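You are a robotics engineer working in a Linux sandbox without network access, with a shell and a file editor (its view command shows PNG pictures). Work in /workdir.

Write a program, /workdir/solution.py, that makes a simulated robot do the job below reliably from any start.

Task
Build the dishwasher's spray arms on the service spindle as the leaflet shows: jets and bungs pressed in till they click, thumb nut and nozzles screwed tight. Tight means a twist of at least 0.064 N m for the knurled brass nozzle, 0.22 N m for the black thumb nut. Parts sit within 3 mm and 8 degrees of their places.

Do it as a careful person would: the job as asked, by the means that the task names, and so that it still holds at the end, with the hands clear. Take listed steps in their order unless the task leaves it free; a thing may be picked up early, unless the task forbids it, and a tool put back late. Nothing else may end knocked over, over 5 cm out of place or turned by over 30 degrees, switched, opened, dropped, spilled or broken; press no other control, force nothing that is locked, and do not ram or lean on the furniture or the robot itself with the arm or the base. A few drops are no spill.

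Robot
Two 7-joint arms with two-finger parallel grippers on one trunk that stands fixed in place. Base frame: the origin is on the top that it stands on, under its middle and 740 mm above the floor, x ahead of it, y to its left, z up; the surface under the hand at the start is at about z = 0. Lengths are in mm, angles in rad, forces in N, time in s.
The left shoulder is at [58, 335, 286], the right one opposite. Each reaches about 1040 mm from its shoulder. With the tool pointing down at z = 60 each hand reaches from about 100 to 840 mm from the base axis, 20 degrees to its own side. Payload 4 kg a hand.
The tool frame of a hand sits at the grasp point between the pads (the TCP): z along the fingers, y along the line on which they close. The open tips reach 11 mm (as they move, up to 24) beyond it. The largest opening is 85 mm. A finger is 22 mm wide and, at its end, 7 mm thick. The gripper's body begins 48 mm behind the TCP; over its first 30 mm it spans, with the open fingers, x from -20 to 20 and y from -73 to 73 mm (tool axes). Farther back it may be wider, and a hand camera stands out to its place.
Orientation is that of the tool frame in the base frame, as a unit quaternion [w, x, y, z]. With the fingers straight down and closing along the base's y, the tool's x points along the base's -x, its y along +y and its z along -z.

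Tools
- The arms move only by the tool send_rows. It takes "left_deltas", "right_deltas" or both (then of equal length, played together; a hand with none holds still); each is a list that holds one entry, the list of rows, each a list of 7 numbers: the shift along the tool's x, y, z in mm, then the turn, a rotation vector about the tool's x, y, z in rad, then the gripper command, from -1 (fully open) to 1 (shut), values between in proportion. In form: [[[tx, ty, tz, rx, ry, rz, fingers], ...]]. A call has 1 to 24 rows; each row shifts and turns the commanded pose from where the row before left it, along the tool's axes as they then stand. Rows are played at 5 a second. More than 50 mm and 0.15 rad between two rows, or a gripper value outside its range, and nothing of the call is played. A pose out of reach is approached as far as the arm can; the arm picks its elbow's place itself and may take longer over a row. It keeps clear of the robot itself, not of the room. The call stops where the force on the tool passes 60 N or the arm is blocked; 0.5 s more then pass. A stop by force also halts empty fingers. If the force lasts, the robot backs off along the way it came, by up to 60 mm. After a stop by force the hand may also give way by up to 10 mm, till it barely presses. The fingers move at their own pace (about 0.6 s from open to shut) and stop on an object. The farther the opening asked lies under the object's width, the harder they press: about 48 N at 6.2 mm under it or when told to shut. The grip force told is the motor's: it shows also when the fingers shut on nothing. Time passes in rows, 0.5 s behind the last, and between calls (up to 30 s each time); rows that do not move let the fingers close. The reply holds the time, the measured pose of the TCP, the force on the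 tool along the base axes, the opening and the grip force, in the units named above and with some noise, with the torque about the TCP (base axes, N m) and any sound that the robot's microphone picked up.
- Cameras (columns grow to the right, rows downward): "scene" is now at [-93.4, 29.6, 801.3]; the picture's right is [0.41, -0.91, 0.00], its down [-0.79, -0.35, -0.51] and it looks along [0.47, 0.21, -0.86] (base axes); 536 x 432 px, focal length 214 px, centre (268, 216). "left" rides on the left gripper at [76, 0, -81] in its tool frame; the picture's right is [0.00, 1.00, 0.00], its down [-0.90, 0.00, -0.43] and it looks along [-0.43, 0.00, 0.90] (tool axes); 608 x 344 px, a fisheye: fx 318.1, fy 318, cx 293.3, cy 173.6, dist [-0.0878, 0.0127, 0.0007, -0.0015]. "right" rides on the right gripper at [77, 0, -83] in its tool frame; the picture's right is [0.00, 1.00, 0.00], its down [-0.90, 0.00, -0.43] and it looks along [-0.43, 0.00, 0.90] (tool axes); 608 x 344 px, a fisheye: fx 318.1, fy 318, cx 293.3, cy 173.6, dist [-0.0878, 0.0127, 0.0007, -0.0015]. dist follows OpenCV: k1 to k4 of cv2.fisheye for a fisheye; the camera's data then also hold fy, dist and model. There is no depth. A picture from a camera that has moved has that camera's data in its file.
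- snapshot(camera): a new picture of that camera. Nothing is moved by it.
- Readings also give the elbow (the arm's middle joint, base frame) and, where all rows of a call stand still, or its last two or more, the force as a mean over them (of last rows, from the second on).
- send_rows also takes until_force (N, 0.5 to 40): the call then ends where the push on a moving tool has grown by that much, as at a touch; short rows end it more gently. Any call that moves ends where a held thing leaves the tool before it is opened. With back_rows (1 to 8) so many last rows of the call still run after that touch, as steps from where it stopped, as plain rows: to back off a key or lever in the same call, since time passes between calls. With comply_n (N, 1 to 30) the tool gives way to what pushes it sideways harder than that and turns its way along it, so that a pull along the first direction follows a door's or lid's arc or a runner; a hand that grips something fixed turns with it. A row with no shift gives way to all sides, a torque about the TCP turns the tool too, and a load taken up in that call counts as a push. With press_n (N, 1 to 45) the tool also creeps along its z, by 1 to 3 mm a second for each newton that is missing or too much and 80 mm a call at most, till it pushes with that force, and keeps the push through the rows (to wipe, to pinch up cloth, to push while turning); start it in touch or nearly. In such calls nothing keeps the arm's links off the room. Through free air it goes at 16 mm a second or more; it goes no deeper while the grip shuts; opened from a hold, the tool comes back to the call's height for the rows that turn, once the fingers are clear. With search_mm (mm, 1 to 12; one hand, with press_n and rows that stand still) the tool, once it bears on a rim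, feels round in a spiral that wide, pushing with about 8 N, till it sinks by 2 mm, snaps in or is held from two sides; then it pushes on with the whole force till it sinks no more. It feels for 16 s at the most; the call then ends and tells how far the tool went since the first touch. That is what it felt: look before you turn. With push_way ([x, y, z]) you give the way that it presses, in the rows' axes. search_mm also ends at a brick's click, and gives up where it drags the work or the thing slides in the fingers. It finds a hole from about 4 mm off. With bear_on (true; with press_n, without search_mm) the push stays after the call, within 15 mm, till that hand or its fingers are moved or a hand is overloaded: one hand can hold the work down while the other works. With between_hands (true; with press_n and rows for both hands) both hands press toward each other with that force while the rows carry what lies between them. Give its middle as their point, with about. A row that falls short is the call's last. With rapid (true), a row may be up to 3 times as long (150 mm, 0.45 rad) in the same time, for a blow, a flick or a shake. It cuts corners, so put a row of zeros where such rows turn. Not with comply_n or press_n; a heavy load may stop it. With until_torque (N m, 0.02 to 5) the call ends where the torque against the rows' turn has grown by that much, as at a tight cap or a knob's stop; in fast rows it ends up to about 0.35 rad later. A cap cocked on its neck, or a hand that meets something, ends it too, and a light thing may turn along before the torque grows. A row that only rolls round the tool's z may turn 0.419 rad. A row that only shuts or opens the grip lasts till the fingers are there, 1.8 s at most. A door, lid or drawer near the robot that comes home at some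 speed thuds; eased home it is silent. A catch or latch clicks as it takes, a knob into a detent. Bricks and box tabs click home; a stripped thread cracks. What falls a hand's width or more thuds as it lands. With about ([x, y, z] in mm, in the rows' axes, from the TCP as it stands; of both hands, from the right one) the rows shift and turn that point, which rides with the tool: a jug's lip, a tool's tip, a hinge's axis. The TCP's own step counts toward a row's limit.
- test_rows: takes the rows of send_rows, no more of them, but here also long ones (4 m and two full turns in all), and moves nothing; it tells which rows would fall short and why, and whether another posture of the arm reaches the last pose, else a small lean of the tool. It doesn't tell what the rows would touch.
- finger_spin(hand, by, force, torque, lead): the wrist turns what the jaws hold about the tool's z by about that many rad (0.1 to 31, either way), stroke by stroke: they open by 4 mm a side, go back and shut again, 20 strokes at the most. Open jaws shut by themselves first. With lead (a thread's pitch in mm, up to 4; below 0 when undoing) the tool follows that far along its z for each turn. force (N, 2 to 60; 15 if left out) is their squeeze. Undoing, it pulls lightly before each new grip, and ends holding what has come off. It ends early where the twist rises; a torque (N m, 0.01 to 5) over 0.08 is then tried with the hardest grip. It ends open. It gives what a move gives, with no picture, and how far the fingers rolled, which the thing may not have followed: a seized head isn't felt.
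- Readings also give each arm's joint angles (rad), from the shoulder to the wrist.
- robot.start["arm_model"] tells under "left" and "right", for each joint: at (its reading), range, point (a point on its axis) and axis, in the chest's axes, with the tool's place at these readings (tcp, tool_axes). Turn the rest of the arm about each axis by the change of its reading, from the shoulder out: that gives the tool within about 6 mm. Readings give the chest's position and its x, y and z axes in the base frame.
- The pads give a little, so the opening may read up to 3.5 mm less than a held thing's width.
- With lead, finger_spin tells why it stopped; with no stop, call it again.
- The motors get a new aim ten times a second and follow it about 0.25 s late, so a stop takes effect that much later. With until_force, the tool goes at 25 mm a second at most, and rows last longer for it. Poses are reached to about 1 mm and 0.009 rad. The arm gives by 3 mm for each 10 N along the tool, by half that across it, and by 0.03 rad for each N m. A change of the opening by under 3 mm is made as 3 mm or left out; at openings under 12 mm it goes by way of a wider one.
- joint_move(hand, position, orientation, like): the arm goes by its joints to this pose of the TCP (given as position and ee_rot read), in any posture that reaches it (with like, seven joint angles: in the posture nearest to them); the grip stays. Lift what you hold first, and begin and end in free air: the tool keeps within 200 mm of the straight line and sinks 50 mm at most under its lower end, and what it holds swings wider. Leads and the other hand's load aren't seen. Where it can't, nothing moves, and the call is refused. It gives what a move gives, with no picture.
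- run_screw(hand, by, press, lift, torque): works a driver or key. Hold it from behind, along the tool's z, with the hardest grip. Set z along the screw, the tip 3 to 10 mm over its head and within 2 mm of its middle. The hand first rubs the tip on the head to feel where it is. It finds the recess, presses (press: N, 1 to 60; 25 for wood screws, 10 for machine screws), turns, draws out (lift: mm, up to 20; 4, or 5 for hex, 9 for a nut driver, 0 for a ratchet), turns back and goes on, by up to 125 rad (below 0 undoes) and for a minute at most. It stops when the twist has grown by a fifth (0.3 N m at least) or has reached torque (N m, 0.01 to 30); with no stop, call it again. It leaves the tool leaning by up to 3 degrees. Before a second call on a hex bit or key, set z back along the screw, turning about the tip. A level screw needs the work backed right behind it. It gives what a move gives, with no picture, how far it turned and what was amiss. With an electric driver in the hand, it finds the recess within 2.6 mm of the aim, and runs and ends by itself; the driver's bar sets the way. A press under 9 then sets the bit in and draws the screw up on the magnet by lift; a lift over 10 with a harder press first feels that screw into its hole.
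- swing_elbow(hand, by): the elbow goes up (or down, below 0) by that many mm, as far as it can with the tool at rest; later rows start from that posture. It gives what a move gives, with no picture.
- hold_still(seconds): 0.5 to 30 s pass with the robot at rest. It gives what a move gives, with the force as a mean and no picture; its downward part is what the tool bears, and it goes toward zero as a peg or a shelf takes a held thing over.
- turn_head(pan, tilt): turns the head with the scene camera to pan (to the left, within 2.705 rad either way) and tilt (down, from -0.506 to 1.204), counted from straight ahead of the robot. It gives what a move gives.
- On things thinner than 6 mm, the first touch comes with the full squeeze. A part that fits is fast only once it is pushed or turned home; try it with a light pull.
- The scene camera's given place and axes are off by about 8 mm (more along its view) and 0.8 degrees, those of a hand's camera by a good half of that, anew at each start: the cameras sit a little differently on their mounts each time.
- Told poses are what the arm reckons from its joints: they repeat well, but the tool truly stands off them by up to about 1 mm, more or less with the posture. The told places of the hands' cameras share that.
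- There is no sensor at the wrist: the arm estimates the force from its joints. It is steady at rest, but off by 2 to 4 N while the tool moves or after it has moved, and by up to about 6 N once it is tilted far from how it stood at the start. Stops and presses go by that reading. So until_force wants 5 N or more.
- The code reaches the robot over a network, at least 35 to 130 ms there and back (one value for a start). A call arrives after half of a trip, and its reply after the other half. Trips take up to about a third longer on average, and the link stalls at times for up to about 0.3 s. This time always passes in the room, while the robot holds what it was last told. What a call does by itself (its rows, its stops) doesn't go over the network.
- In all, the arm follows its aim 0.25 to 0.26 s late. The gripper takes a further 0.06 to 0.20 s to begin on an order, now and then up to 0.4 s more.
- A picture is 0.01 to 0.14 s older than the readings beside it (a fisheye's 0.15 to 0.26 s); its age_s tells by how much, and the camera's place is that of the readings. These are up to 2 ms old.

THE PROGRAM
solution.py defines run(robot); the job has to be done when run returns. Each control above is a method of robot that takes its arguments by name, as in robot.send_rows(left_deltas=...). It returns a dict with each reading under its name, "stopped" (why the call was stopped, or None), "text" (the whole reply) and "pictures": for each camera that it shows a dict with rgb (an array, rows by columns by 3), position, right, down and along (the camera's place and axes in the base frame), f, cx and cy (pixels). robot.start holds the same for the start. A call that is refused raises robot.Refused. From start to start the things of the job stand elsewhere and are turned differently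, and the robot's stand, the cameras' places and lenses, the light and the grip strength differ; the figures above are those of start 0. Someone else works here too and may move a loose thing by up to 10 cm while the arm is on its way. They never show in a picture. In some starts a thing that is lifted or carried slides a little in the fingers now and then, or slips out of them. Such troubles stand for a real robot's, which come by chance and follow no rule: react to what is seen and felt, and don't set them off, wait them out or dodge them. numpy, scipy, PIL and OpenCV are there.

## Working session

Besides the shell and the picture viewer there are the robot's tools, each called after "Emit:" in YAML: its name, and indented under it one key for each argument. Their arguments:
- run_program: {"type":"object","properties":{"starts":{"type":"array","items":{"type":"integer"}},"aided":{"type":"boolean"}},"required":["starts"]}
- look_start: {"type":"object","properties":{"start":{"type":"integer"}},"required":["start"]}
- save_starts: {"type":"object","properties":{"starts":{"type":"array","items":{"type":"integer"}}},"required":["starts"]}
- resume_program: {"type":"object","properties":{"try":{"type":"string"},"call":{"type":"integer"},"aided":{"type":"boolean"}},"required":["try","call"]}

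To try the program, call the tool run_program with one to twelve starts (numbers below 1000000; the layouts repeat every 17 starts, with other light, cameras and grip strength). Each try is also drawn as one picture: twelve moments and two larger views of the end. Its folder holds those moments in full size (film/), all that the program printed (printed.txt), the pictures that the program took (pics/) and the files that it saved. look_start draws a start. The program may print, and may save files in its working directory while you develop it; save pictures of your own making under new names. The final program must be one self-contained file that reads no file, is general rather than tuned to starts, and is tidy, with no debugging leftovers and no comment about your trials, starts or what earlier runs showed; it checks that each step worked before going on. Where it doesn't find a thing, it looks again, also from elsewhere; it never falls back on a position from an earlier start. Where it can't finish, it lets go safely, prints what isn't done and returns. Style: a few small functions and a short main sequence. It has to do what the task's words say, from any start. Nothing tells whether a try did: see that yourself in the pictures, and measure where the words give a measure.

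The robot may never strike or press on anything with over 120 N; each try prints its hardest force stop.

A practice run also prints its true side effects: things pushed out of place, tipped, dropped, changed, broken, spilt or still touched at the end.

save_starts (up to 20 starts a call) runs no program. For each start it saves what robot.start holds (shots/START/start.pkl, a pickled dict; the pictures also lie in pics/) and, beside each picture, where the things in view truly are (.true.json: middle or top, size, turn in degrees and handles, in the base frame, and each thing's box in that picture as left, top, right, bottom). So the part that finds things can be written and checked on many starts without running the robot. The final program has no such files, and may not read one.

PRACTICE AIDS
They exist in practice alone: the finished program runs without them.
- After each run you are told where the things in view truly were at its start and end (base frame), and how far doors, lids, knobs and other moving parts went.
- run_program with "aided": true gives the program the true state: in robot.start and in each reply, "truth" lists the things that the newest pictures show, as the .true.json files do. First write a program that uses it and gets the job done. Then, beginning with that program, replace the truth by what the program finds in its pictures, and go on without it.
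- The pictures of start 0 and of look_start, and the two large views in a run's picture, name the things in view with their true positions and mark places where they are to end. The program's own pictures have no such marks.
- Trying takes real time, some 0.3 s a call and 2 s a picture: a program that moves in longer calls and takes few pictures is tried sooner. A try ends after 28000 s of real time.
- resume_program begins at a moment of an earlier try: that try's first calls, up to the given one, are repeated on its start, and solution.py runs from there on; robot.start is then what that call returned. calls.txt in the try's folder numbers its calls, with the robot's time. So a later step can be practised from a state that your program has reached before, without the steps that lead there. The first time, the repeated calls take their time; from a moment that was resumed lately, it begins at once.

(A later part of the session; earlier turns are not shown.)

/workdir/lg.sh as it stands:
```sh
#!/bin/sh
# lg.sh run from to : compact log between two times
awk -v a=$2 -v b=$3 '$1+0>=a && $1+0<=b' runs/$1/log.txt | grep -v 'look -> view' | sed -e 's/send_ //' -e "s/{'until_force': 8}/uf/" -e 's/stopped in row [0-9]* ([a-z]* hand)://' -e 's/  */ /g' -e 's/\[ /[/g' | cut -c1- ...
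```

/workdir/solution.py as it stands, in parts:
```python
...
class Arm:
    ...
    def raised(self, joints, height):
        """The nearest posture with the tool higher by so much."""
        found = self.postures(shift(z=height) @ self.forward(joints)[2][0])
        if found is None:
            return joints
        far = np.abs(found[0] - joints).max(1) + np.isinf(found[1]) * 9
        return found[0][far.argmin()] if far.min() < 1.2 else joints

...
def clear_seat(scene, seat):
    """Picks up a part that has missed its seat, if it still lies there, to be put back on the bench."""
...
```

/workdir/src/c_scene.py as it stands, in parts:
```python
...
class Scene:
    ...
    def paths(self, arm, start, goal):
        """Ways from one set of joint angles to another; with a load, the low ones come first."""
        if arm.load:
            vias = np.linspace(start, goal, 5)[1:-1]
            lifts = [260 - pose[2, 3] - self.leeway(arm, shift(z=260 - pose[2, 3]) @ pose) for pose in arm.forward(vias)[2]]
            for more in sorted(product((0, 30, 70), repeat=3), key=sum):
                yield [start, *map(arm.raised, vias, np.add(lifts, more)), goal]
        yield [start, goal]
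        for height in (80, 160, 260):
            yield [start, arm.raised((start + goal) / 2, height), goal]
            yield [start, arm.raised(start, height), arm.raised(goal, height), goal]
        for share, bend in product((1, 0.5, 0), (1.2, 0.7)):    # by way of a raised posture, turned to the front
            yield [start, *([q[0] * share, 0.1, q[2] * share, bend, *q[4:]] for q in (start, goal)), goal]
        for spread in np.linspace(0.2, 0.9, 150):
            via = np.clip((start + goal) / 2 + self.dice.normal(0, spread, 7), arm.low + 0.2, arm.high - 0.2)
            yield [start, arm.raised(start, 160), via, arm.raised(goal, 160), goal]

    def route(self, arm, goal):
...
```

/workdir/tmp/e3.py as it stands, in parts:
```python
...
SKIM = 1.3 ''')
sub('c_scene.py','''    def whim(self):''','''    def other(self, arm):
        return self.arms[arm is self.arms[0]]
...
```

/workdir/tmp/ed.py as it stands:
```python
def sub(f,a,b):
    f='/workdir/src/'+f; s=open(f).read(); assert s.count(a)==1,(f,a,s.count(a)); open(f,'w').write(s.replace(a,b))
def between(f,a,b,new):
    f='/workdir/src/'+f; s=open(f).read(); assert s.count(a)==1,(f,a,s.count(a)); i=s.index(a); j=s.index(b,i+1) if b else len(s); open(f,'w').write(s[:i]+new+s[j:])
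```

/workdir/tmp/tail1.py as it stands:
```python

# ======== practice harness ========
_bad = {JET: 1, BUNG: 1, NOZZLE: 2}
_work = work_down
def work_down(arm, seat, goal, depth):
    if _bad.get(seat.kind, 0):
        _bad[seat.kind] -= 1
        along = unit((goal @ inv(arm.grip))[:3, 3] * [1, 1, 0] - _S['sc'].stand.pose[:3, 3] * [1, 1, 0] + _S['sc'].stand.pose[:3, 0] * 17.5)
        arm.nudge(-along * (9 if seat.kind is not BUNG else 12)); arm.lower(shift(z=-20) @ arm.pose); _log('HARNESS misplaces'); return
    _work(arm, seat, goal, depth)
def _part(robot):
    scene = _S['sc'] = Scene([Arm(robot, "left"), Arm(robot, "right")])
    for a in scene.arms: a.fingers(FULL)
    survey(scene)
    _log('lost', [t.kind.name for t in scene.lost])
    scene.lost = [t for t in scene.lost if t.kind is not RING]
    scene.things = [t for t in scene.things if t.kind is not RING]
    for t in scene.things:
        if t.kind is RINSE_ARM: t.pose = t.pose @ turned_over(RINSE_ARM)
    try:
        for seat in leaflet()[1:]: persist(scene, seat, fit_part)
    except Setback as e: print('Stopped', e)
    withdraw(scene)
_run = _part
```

```bash
cd /workdir && grep -n "hand_over\|clear_seat\|HARNESS\|SETBACK\|seek ->\|plan_moving ->\|lost" runs/038_start105/log.txt | cut -c1-200
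```

```text
64:  354.5 lost ['bearing ring']
67:  354.5 plan_moving -> wash arm [302.4 115.5  10.9] tilt 180 hd -81.7 by right tilt 0/0 grip 0.7 cost 0.8/3.6 spare 14/14 to [170.  -97.6  32.3] (6.3s)
79:  390.4 hand_over [170.  -97.6  32.3]
118:  484.7 seek -> wash arm [181.1 -77.8   9.4] tilt 2 hd 59.8 score 0.93 TRUE err [-0.9  0.2 -1.6] tilt 0 yaw 60 (3.8s)
149:  523.7 !! SETBACK the jet does not lie as it did
159:  536.7 seek -> jet [464.3 384.5   8. ] tilt 90 hd 123.2 score 0.90 TRUE err [-0.7 -0.5  0. ] tilt 90 yaw 125 (0.9s)
183:  572.8 HARNESS misplaces
193:  584.4 clear_seat ('jet', 0, 45)
207:  606.6 !! SETBACK the jet does not stand in its hole
217:  628.3 seek -> jet [251.6  -5.9   8. ] tilt 90 hd -147.2 score 0.78 TRUE err [-2.4 -0.9 -0. ] tilt 90 yaw 122 (0.4s)
375:  846.9 plan_moving -> jet [231.6 303.8   8.1] tilt 90 hd 124.0 by right tilt 0/0 grip 2.2 cost 2.5/4.2 spare 14/14 to [210.6  69.   25.1] (3.0s)
415:  907.0 !! SETBACK the jet slipped
425:  923.7 seek -> jet [311.   22.8   8. ] tilt 90 hd -119.5 score 0.80 TRUE err [-3.  -3.2 -4. ] tilt 180 yaw -44 (0.5s)
428:  923.7 plan_moving -> jet [514.6 150.7   8. ] tilt 90 hd 130.8 by left tilt 0/0 grip 2.7 cost 3.3/4.1 spare 14/14 to [266.3 -48.1  25.2] (4.8s)
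456:  970.0 !! SETBACK the jet does not lie as it did
466:  988.8 seek -> jet [263.2 -46.2   8. ] tilt 90 hd 134.2 score 0.86 TRUE err [-0.8 -0.2  0. ] tilt 90 yaw -134 (0.7s)
508: 1043.5 plan_moving -> jet [311.   22.8   8. ] tilt 90 hd -119.5 by left tilt 0/0 grip 0.0 cost 0.6/1.9 spare 7/14 to [271.2 -50.3  25.5] (3.0s)
513: 1051.7 !! SETBACK the jet does not lie as it did
523: 1068.7 seek -> jet [313.   26.3  11.7] tilt 180 hd -41.7 score 0.75 TRUE err [-1.   0.3 -0.3] tilt 180 yaw -44 (0.7s)
526: 1068.7 plan_moving -> jet [313.   26.3  11.7] tilt 180 hd -41.7 by left tilt 45/45 grip 0.0 cost 0.2/3.8 spare 14/14 to [270.  -64.9  26.2] (3.3s)
604: 1205.2 HARNESS misplaces
624: 1232.3 !! SETBACK the bung does not click
632: 1238.6 clear_seat ('bung', 0, 146)
646: 1260.9 !! SETBACK the bung does not stand in its hole
656: 1273.9 seek -> bung [498.4 160.5  10.5] tilt 90 hd 148.2 score 0.81 TRUE err [-0.6 -0.5 -0.5] tilt 90 yaw 59 (0.5s)
702: 1336.6 plan_moving -> bung [498.4 160.5  10.5] tilt 90 hd 148.2 by left tilt 10/10 grip 0.2 cost 0.6/2.4 spare 14/14 to [270.  -51.5  26.9] (3.1s)
736: 1396.3 !! SETBACK the bung slipped
746: 1408.5 seek -> bung [ 313.2 -200.2   10.2] tilt 61 hd 111.6 score 0.82 TRUE err [-1.8 -0.2  0.2] tilt 60 yaw -161 (0.6s)
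749: 1408.5 plan_moving -> bung [ 313.2 -200.2   10.2] tilt 61 hd 111.6 by right tilt 49/20 grip 0.4 cost 0.9/2.0 spare 14/14 to [267.2  39.7  27.6] (3.2s)
783: 1463.4 seek -> bung [268.6  40.5  10.5] tilt 90 hd 177.8 score 0.72 TRUE err [-1.4 -0.5 -0.5] tilt 90 yaw -91 (1.4s)
846: 1549.8 plan_moving -> rinse arm [ 470.6 -315.2    6.7] tilt 180 hd -83.1 by right tilt 0/0 grip 0.7 cost 0.8/3.2 spare 14/14 to [220.  -63.   25.7] (2.6s)
858: 1564.5 hand_over [220.  -63.   25.7]
889: 1627.7 seek -> rinse arm [209.5 -80.2   7. ] tilt 180 hd 59.3 score 0.85 TRUE err [-1.5 -1.2 -0. ] tilt 180 yaw -121 (1.3s)
891: 1627.7 plan_moving -> rinse arm [209.5 -80.2   7. ] tilt 180 hd 59.3 by left tilt 0/0 grip 0.7 cost 0.7/2.8 spare 14/14 to [270.   59.7  25.7] (2.6s)
903: 1642.1 hand_over [270.   59.7  25.7]
936: 1712.6 seek -> rinse arm [269.9  40.3   5.5] tilt 3 hd -90.2 score 0.90 TRUE err [-1.1 -0.7 -1.5] tilt 0 yaw -90 (1.3s)
1025: 2033.3 HARNESS misplaces
1042: 2190.6 !! SETBACK the nozzle does not screw tight
1051: 2201.5 clear_seat ('nozzle', 83, 0)
1063: 2218.9 !! SETBACK the nozzle is not on its thread
1083: 2250.0 seek -> nozzle [276.4 -51.    9.4] tilt 90 hd -43.4 score 0.83 TRUE err [-0.6 -0.  -0.6] tilt 90 yaw 45 (1.3s)
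1106: 2281.1 HARNESS misplaces
1123: 2427.5 !! SETBACK the nozzle does not screw tight
1136: 2451.1 plan_moving -> nozzle [ 401.9 -171.9    9.3] tilt 90 hd -96.9 by left tilt 0/0 grip 2.2 cost 2.4/3.9 spare 14/14 to [271.  -50.6  25.3] (3.6s)
```

View /workdir/runs/038_start105/film.png

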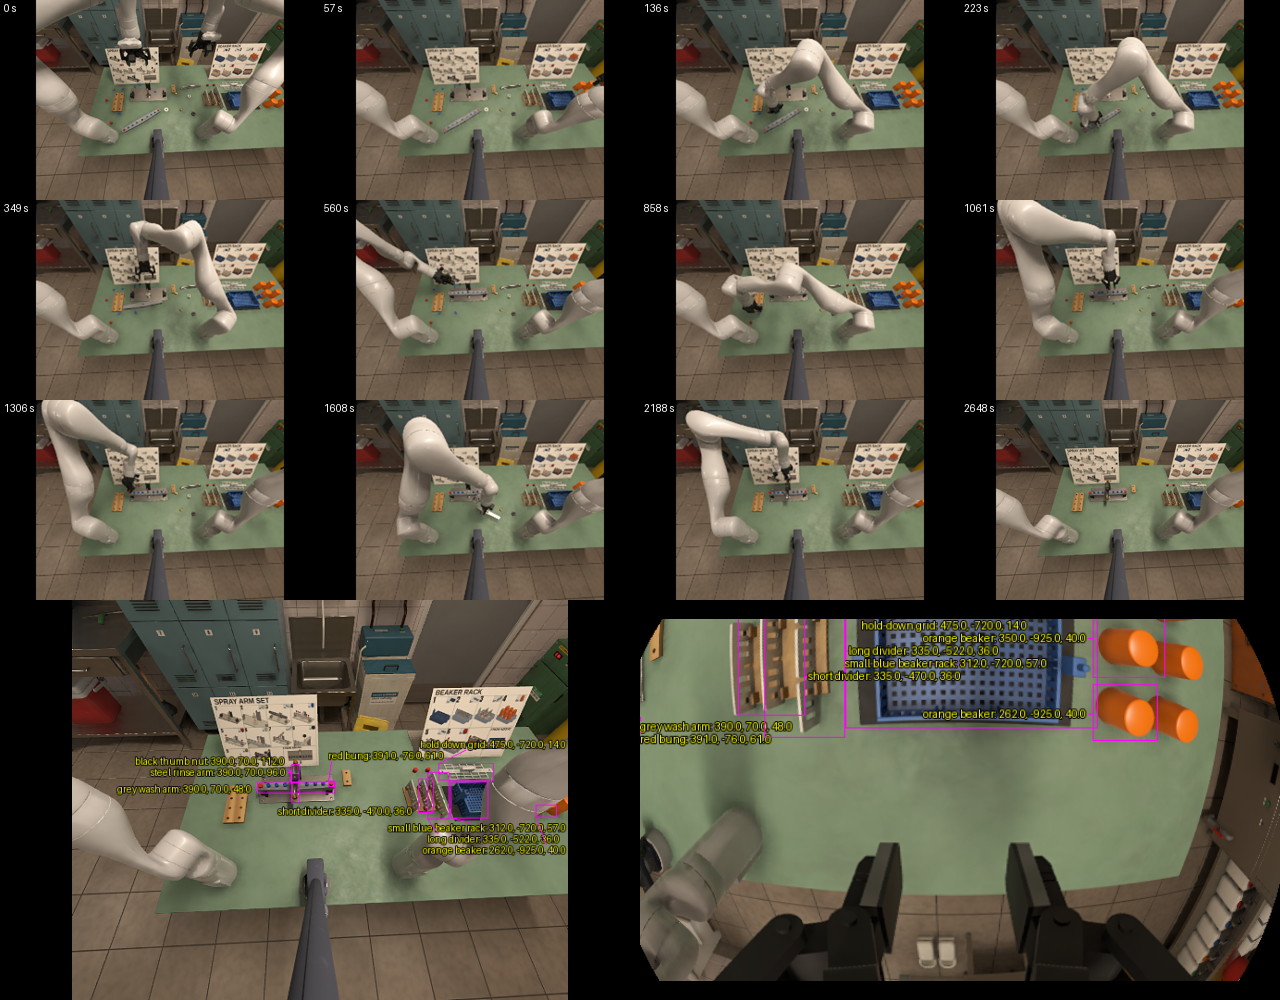

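```bash
cd /workdir && ./lg.sh 038_start105 390 470 150 | cut -c1-150; echo; ./lg.sh 038_start105 2033 2219 260; echo; ./lg.sh 038_start105 2281 2450 260; echo;  ./lg.sh 038_start105 1205 1261 200
```

```text
 390.4 #53 r [304.9 95.1 136.9] F [0.8 1. -3. ] w 41.2 g46 
 390.4 hand_over [170. -97.6 32.3]
 393.5 #54 joint r [306.8 94.5 296.5] F [0.1 1.5 -3.4] w 41.2 g46 
 399.2 #55 joint r [333.5 6.8 261.2] F [1.5 0.4 -1.4] w 41.2 g45 
 404.9 #56 joint r [500.7 -120.5 360. ] F [-0.8 2.3 -3.7] w 41.2 g46 
 406.6 #57 joint r [499.5 -120.4 199.4] F [2.8 0.8 0.1] w 41.2 g46 
 411.8 #58 joint l [461.1 357.2 190.6] F [-2. 1.2 -1.5] w 85.1 g0 
 416.9 #59 joint l [460. 52.9 199.7] F [-3.8 1.7 -2.9] w 85.1 g0 
 418.1 #60 l [460. 52.9 199.6] F [-3.6 1.7 -2.9] w 61.2 g0 
 423.9 #61 l {'until_force': 12} [459.2 -78.1 200. ] F [-2.9 3.9 -2.5] w 61.2 g0 
 425.1 #62 l [459.3 -77.5 200.1] F [-2.9 2.2 -2.9] w 41.2 g18 
 426.0 #63 l [459.2 -77.5 199.9] F [-3. 2.4 -2.8] w 41.2 g46 
 427.2 #64 r [499.6 -120.1 199.7] F [1.9 0.6 1.3] w 61.2 g0 
 429.6 #65 r [499.7 -249.8 199.6] F [0.3 3.9 0.5] w 61.2 g0 
 429.6 put_down [170. -97.6 32.3]
 432.2 #66 joint r [421.3 -468.7 377.3] F [1.1 1.5 -0.4] w 61.2 g0 
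 434.5 #67 joint r [239.8 -700. 339.9] F [2.5 3.1 0.3] w 61.2 g0 
 436.9 #68 joint l [585. -55.5 489.4] F [-4.4 2.2 -4.2] w 41.2 g46 
 438.9 #69 joint l [438.1 -20.3 856.7] F [-4.5 2.8 -3.8] w 40.7 g44 
 443.4 #70 joint l [502.4 -54. 648.4] F [1. 1.2 -0.4] w 40.7 g44 
 448.2 #71 joint l [574.6 -24.5 664.5] F [-0.7 3.5 -1.1] w 40.7 g44 
 450.9 #72 joint l [169.5 -98. 77.5] F [0.5 3. -1.1] w 40.7 g45 
 451.8 #73 l [170.5 -97. 50. ] F [-0.1 2.9 -1.2] w 40.7 g45 
 453.4 #74 l uf [170. -97.8 31.9] F [-2.4 1.8 -1.9] w 40.7 g44 
 454.4 #75 l [170. -98. 31.9] F [-1.6 1.5 -0.6] w 54.7 g0 
 455.4 #76 l [169.7 -97.6 44.4] F [-0.2 2.7 -3.3] w 54.7 g0 
 457.4 #77 l [169.5 -97.8 175.4] F [0.5 2.4 -1.5] w 54.7 g0 
 457.4 seek ('wash arm', array([180. , -80.3, 11. ]))
 462.0 #78 joint l [222.2 -90.2 188.5] F [-0.6 2.7 -1.7] w 54.7 g0 
 463.1 #79 l [222.1 -90.2 188.4] F [-0.4 2.7 -1.7] w 85.1 g0 
 468.7 #81 joint l [148.8 -113.3 199.6] F [0.6 0.8 -2.2] w 85.1 g0 
 469.5 #82 l [148.9 -113.2 199.5] F [0.5 0.8 -2.2] w 85.1 g0 

 2033.3 #820 l uf [454.1 54.7 127.6] F [0.1 3.6 2.7] w 18.9 g48 FORCE
 2033.3 HARNESS misplaces
 2034.3 #821 l [454. 54.6 127.5] F [1. 5. 2.4] w 33.1 g0 
 2035.5 #822 l [453.7 54.3 139.6] F [0.3 5.7 -0.2] w 33.1 g0 
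 2036.3 #823 l [453.4 53.9 160.9] F [0. 6.8 2.1] w 33.1 g0 
 2036.3 screw_tight ('nozzle', 83, 0)
 2038.5 #824 joint l [453.6 55.9 244. ] F [0.8 5.4 4.8] w 33.1 g0 
 2041.7 #825 joint l [459.5 95.3 198.2] F [0.9 4.7 0.7] w 33.1 g0 
 2044.8 #826 joint l [471.9 69.3 272. ] F [-1.9 1.3 -0.3] w 33.1 g0 
 2046.2 #827 joint l [471.6 69.8 191.5] F [-1.7 0.2 1.1] w 33.1 g0 
 2047.2 #828 l [472.5 69.6 161.8] F [-0.8 -0.2 1.9] w 33.1 g0 
 2049.4 #829 l uf [471.3 69.3 131.5] F [-0.8 0.4 0.5] w 33.1 g0 
 2050.4 #830 l [471.4 69.2 132.2] F [-0.8 0.8 -0.3] w 18.9 g48 
 2117.4 #831 finge l {'by': 25, 'force': 15, 'lead': 1, 'torque': 0.15} [473.5 72. 132.6] F [-2.4 2.3 1.9] w 28.3 g0 fingers rolled: 16.755 | strokes: 5
 2187.6 #832 finge l {'by': 25, 'force': 15, 'lead': 1, 'torque': 0.15} [473.8 72.7 133.8] F [1.8 0.7 0.6] w 28.3 g0 fingers rolled: 15.708 | strokes: 6
 2188.6 #833 l [473.8 72.7 133.8] F [1.7 0.8 0.6] w 32.4 g0 
 2189.6 #834 l [474.3 72.7 145.9] F [-1. 0.8 0. ] w 32.4 g0 
 2190.6 #835 l [473.8 72.7 177.9] F [-0.5 0.9 1.3] w 32.4 g0 
 2190.6 !! SETBACK the nozzle does not screw tight
 2190.6 fit_part ('nozzle', 83, 0)
 2190.6 screw_tight ('nozzle', 83, 0)
 2193.7 #836 joint l [462.4 71.4 243.4] F [-0.2 2.5 0.1] w 32.4 g0 
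 2195.8 #837 joint l [471.7 69.8 191.8] F [1.1 1.3 0.6] w 32.4 g0 
 2196.8 #838 l [472.1 69.7 161.7] F [-0.4 1. 1.4] w 32.4 g0 
 2198.9 #839 l uf [472.3 69.3 131.1] F [0.1 -0.6 1.3] w 32.4 g0 
 2200.1 #840 l [472.2 69.3 131.2] F [-0.1 -0.5 1.8] w 21.6 g48 
 2201.5 #841 l [472.3 69.3 131.2] F [0.1 -0.4 1.6] w 33.1 g0 
 2201.5 clear_seat ('nozzle', 83, 0)
 2202.5 #842 l [472. 69.6 143.6] F [-0.1 1. -0.9] w 33.1 g0 
 2203.5 #843 l [472. 70. 178.7] F [-1. 1. 0.9] w 33.1 g0 
 2208.2 #844 joint l [471.6 69.2 192.3] F [-0.2 -0.8 1.1] w 33.1 g0 
 2209.2 #845 l [472.1 69.4 160.6] F [1.2 1.5 -1.1] w 55.2 g0 
 2211.3 #846 l uf [471.9 70.3 131.8] F [0.8 1.2 2.3] w 55.2 g0 
 2212.5 #847 l [471.8 70.3 131.8] F [0.9 1.2 2.4] w 34.0 g0 
 2214.0 #848 l [471.8 70.3 131.7] F [0.8 1.1 2.4] w 31.3 g0 
 2215.3 #849 l [471.8 70.3 131.8] F [0.9 1.1 2.4] w 27.1 g0 
 2216.6 #850 l [471.8 69.9 132. ] F [1. 0.4 2.3] w 24.4 g1 
 2217.9 #851 l [471.8 70. 132.3] F [1.7 1.4 2.6] w 22.1 g2 
 2218.9 #852 l [471.8 69.9 132.3] F [1.6 1.6 2.2] w 22.1 g20 
 2218.9 !! SETBACK the nozzle is not on its thread

 2281.1 #886 l uf [466.3 87.4 125.9] F [-4.1 1.5 0.4] w 18.9 g47 FORCE
 2281.1 HARNESS misplaces
 2282.1 #887 l [466.3 87.4 125.8] F [-4.1 1.6 0. ] w 33.1 g0 
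 2283.3 #888 l [466.6 87.5 137.5] F [-3.5 0.7 -1.9] w 33.1 g0 
 2284.1 #889 l [466. 87.5 158.7] F [-3.4 0.6 -0.2] w 33.1 g0 
 2284.1 screw_tight ('nozzle', 83, 0)
 2286.4 #890 joint l [467.3 88.6 234.9] F [-3.8 1.7 -0.3] w 33.1 g0 
 2289.8 #891 joint l [417. 72.9 181.2] F [-2.4 1.2 0.1] w 33.1 g0 
 2293.0 #892 joint l [472.3 69.1 272.6] F [-0.7 1.4 1.5] w 33.1 g0 
 2294.5 #893 joint l [472.2 69.7 191.9] F [-1.2 1.5 0.8] w 33.1 g0 
 2295.5 #894 l [471.7 69.9 161.3] F [-0.1 -0.9 0.9] w 33.1 g0 
 2297.6 #895 l uf [471.8 69.6 131.7] F [0.5 1.4 1. ] w 33.1 g0 
 2298.8 #896 l [471.8 69.6 131.8] F [0.6 1.4 1.3] w 18.9 g48 
 2360.0 #897 finge l {'by': 25, 'force': 15, 'lead': 1, 'torque': 0.15} [472.2 69.8 131.7] F [-0.3 0.9 1.7] w 28.3 g0 fingers rolled: 15.533 | strokes: 6
 2424.5 #898 finge l {'by': 25, 'force': 15, 'lead': 1, 'torque': 0.15} [471.9 69.7 131.2] F [0.9 0.8 3.4] w 28.3 g0 fingers rolled: 11.886 | strokes: 6 | stopped: the twist at the wrist rose to the torque asked for
 2425.5 #899 l [471.9 69.7 131.2] F [0.9 0.8 3.3] w 33.1 g0 
 2426.5 #900 l [472.6 69.9 143.1] F [1.5 0.1 0.6] w 33.1 g0 
 2427.5 #901 l [472.2 69.1 178.2] F [-0.9 -0.1 -0.9] w 33.1 g0 
 2427.5 !! SETBACK the nozzle does not screw tight
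 2427.5 fit_part ('nozzle', 83, 0)
 2427.5 screw_tight ('nozzle', 83, 0)
 2432.5 #902 joint l [471.3 69.2 192.1] F [0.3 0.4 1.1] w 33.1 g0 
 2433.5 #903 l [472.5 70.4 161.1] F [0.7 2.2 1.8] w 33.1 g0 
 2435.7 #904 l uf [472.4 69.2 131.9] F [-0.7 0.9 1.7] w 33.1 g0 
 2436.9 #905 l [472.6 69.2 132.1] F [-0.3 1.2 1.7] w 18.9 g48 
 2448.0 #906 finge l {'by': 25, 'force': 15, 'lead': 1, 'torque': 0.15} [472.6 69.4 132.1] F [1.5 0.2 0.8] w 28.3 g0 fingers rolled: 0.035 | strokes: 2 | stopped: the twist at the wrist rose to the torque asked for
 2449.0 #907 l [472.6 69.3 132.1] F [1.5 0.2 0.7] w 32.4 g0 

 1205.2 #476 r uf [387.2 201.6 96.3] F [-0.2 3. 0.9] w 20.7 g45 FORCE
 1205.2 HARNESS misplaces
 1206.2 #477 r [387.1 201.5 96. ] F [-0.5 2.2 0.1] w 35.6 g0 
 1207.5 #478 r [387.2 201.4 107.9] F [-0.7 2.3 -1.7] w 35.6 g0 
 1208.7 #479 r [387.1 201.1 177.4] F [-1.2 1.4 -1.2] w 35.6 g0 
 1208.7 press_home ('bung', 0, 146)
 1211.5 #480 joint r [388.7 215.4 178.3] F [1. -0.8 -1.3] w 35.6 g0 
 1212.7 #481 r [389.5 216. 112.3] F [0.1 1.8 -0.1] w 0.0 g34 
 1214.6 #482 r uf [389.1 219.4 103.8] F [-0.7 0.9 0.6] w 0.0 g34 FORCE
 1216.0 #483 r uf [389.2 219.5 103.7] F [0.1 1.1 0.6] w 0.0 g34 FORCE
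 1218.2 #484 r {'press_n': 25} [389.4 219.3 82.7] F [-4.6 -6.9 24.9] w 0.0 g39 
 1220.4 #485 r {'press_n': 35} [389.5 219.3 82.7] F [-7. -11. 35.2] w 0.0 g38 
 1222.6 #486 r {'press_n': 45} [389.5 219.3 82.7] F [-9.3 -15.3 45.1] w 0.0 g38 
 1223.8 #487 r [389.4 219.2 82.7] F [-7.4 -12.2 45.2] w 0.0 g38 
 1225.0 #488 r [389.4 219.1 82.7] F [-6.6 -11.4 47.6] w 0.0 g38 
 1226.2 #489 r [389.4 219. 82.7] F [-6.3 -10.1 48.6] w 0.0 g38 
 1227.4 #490 r [389.3 219. 82.7] F [-5.6 -9. 50.1] w 0.0 g38 
 1228.5 #491 r [389.3 218.9 82.7] F [-5.4 -7.9 51. ] w 0.0 g38 
 1229.7 #492 r [389.3 218.8 82.7] F [-4.6 -7.4 52.6] w 0.0 g38 
 1231.0 #493 r [389.3 218.8 82.8] F [-0.4 0. 35.3] w 0.0 g38 
 1232.3 #494 r [386.2 215.1 139.4] F [1.4 1.2 -1. ] w 0.0 g34 
 1232.3 !! SETBACK the bung does not click
 1233.5 #495 r [386.2 215. 152. ] F [-0.1 -0.2 -1.1] w 0.0 g34 
 1234.5 #496 r [385.8 214.8 179.6] F [0.2 0.1 -2.7] w 0.0 g34 
 1234.5 fit_part ('bung', 0, 146)
 1234.5 press_home ('bung', 0, 146)
 1235.8 #497 joint r [389.5 215.2 179.2] F [0.1 0.1 -1. ] w 0.0 g34 
 1237.0 #498 r [388.3 217.1 111.9] F [0.7 1.3 0.8] w 0.0 g34 
 1238.6 #499 r uf [389.3 214.6 95.1] F [-0.7 1.9 2.2] w 0.0 g34 
 1238.6 clear_seat ('bung', 0, 146)
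 1239.6 #500 r [389.7 215.1 107.6] F [-1.1 0.3 -1.7] w 0.0 g34 
 1240.8 #501 r [389.5 215.5 179.3] F [0.7 0.1 -1.6] w 0.0 g34 
 1247.6 #502 joint r [388.7 216.4 176.6] F [1.2 0.7 -0.6] w 0.0 g34 
 1248.8 #503 r [389.9 214.9 117.1] F [-1.1 2.5 -1.7] w 57.3 g0 
 1250.8 #504 r uf [388.9 215.7 89.9] F [-0.8 1.5 0.1] w 57.3 g0 
 1251.8 #505 r [388.8 215.7 91. ] F [-0.9 1.7 -0.4] w 34.5 g0 
 1253.1 #506 r [388.8 215.7 90.9] F [-0.8 1.7 -0.5] w 31.3 g0 
 1254.4 #507 r [388.8 215.7 90.8] F [-0.8 1.7 -0.6] w 28.3 g0 
 1255.7 #508 r [388.8 215.7 90.8] F [-0.9 1.6 -0.6] w 24.4 g0 
 1257.0 #509 r [388.8 215.6 90.7] F [-1. 1.5 -0.6] w 21.6 g0 
 1258.3 #510 r [388.8 215.6 90.7] F [-0.9 1.6 -0.6] w 18.4 g0 
 1259.6 #511 r [388.8 215.6 90.6] F [-0.9 1.6 -0.4] w 15.6 g0 
 1260.9 #512 r [388.8 215.6 90.6] F [-0.9 1.7 -0.5] w 12.4 g0 
 1260.9 !! SETBACK the bung does not stand in its hole
```

```bash
cd /workdir && cat > tmp/e6.py <<'E'
from ed import *
hub='''        for share, bend in product((1, 0.5, 0), (1.2, 0.7)):    # by way of a raised posture, turned to the front
            yield [start, *([q[0] * share, 0.1, q[2] * share, bend, *q[4:]] for q in (start, goal)), goal]
'''
sub('c_scene.py',hub,'')
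last='''            yield [start, arm.raised(start, 160), via, arm.raised(goal, 160), goal]
'''
sub('c_scene.py',last,last+hub)
E
cd tmp && python3 e6.py && cd .. && sh mk.sh && mkdir -p tmp/src_039 && cp src/*.py tmp/src_039/
tail -3 solution.py
```

```text
    try: _run(_Proxy(robot))
    except Exception: _log(_tb.format_exc()); raise
    finally: _pk.dump(_S['views'], open('views.pkl', 'wb')); print('time %.0f, cpu %.0f' % (_S['t'], time.process_time()))
```

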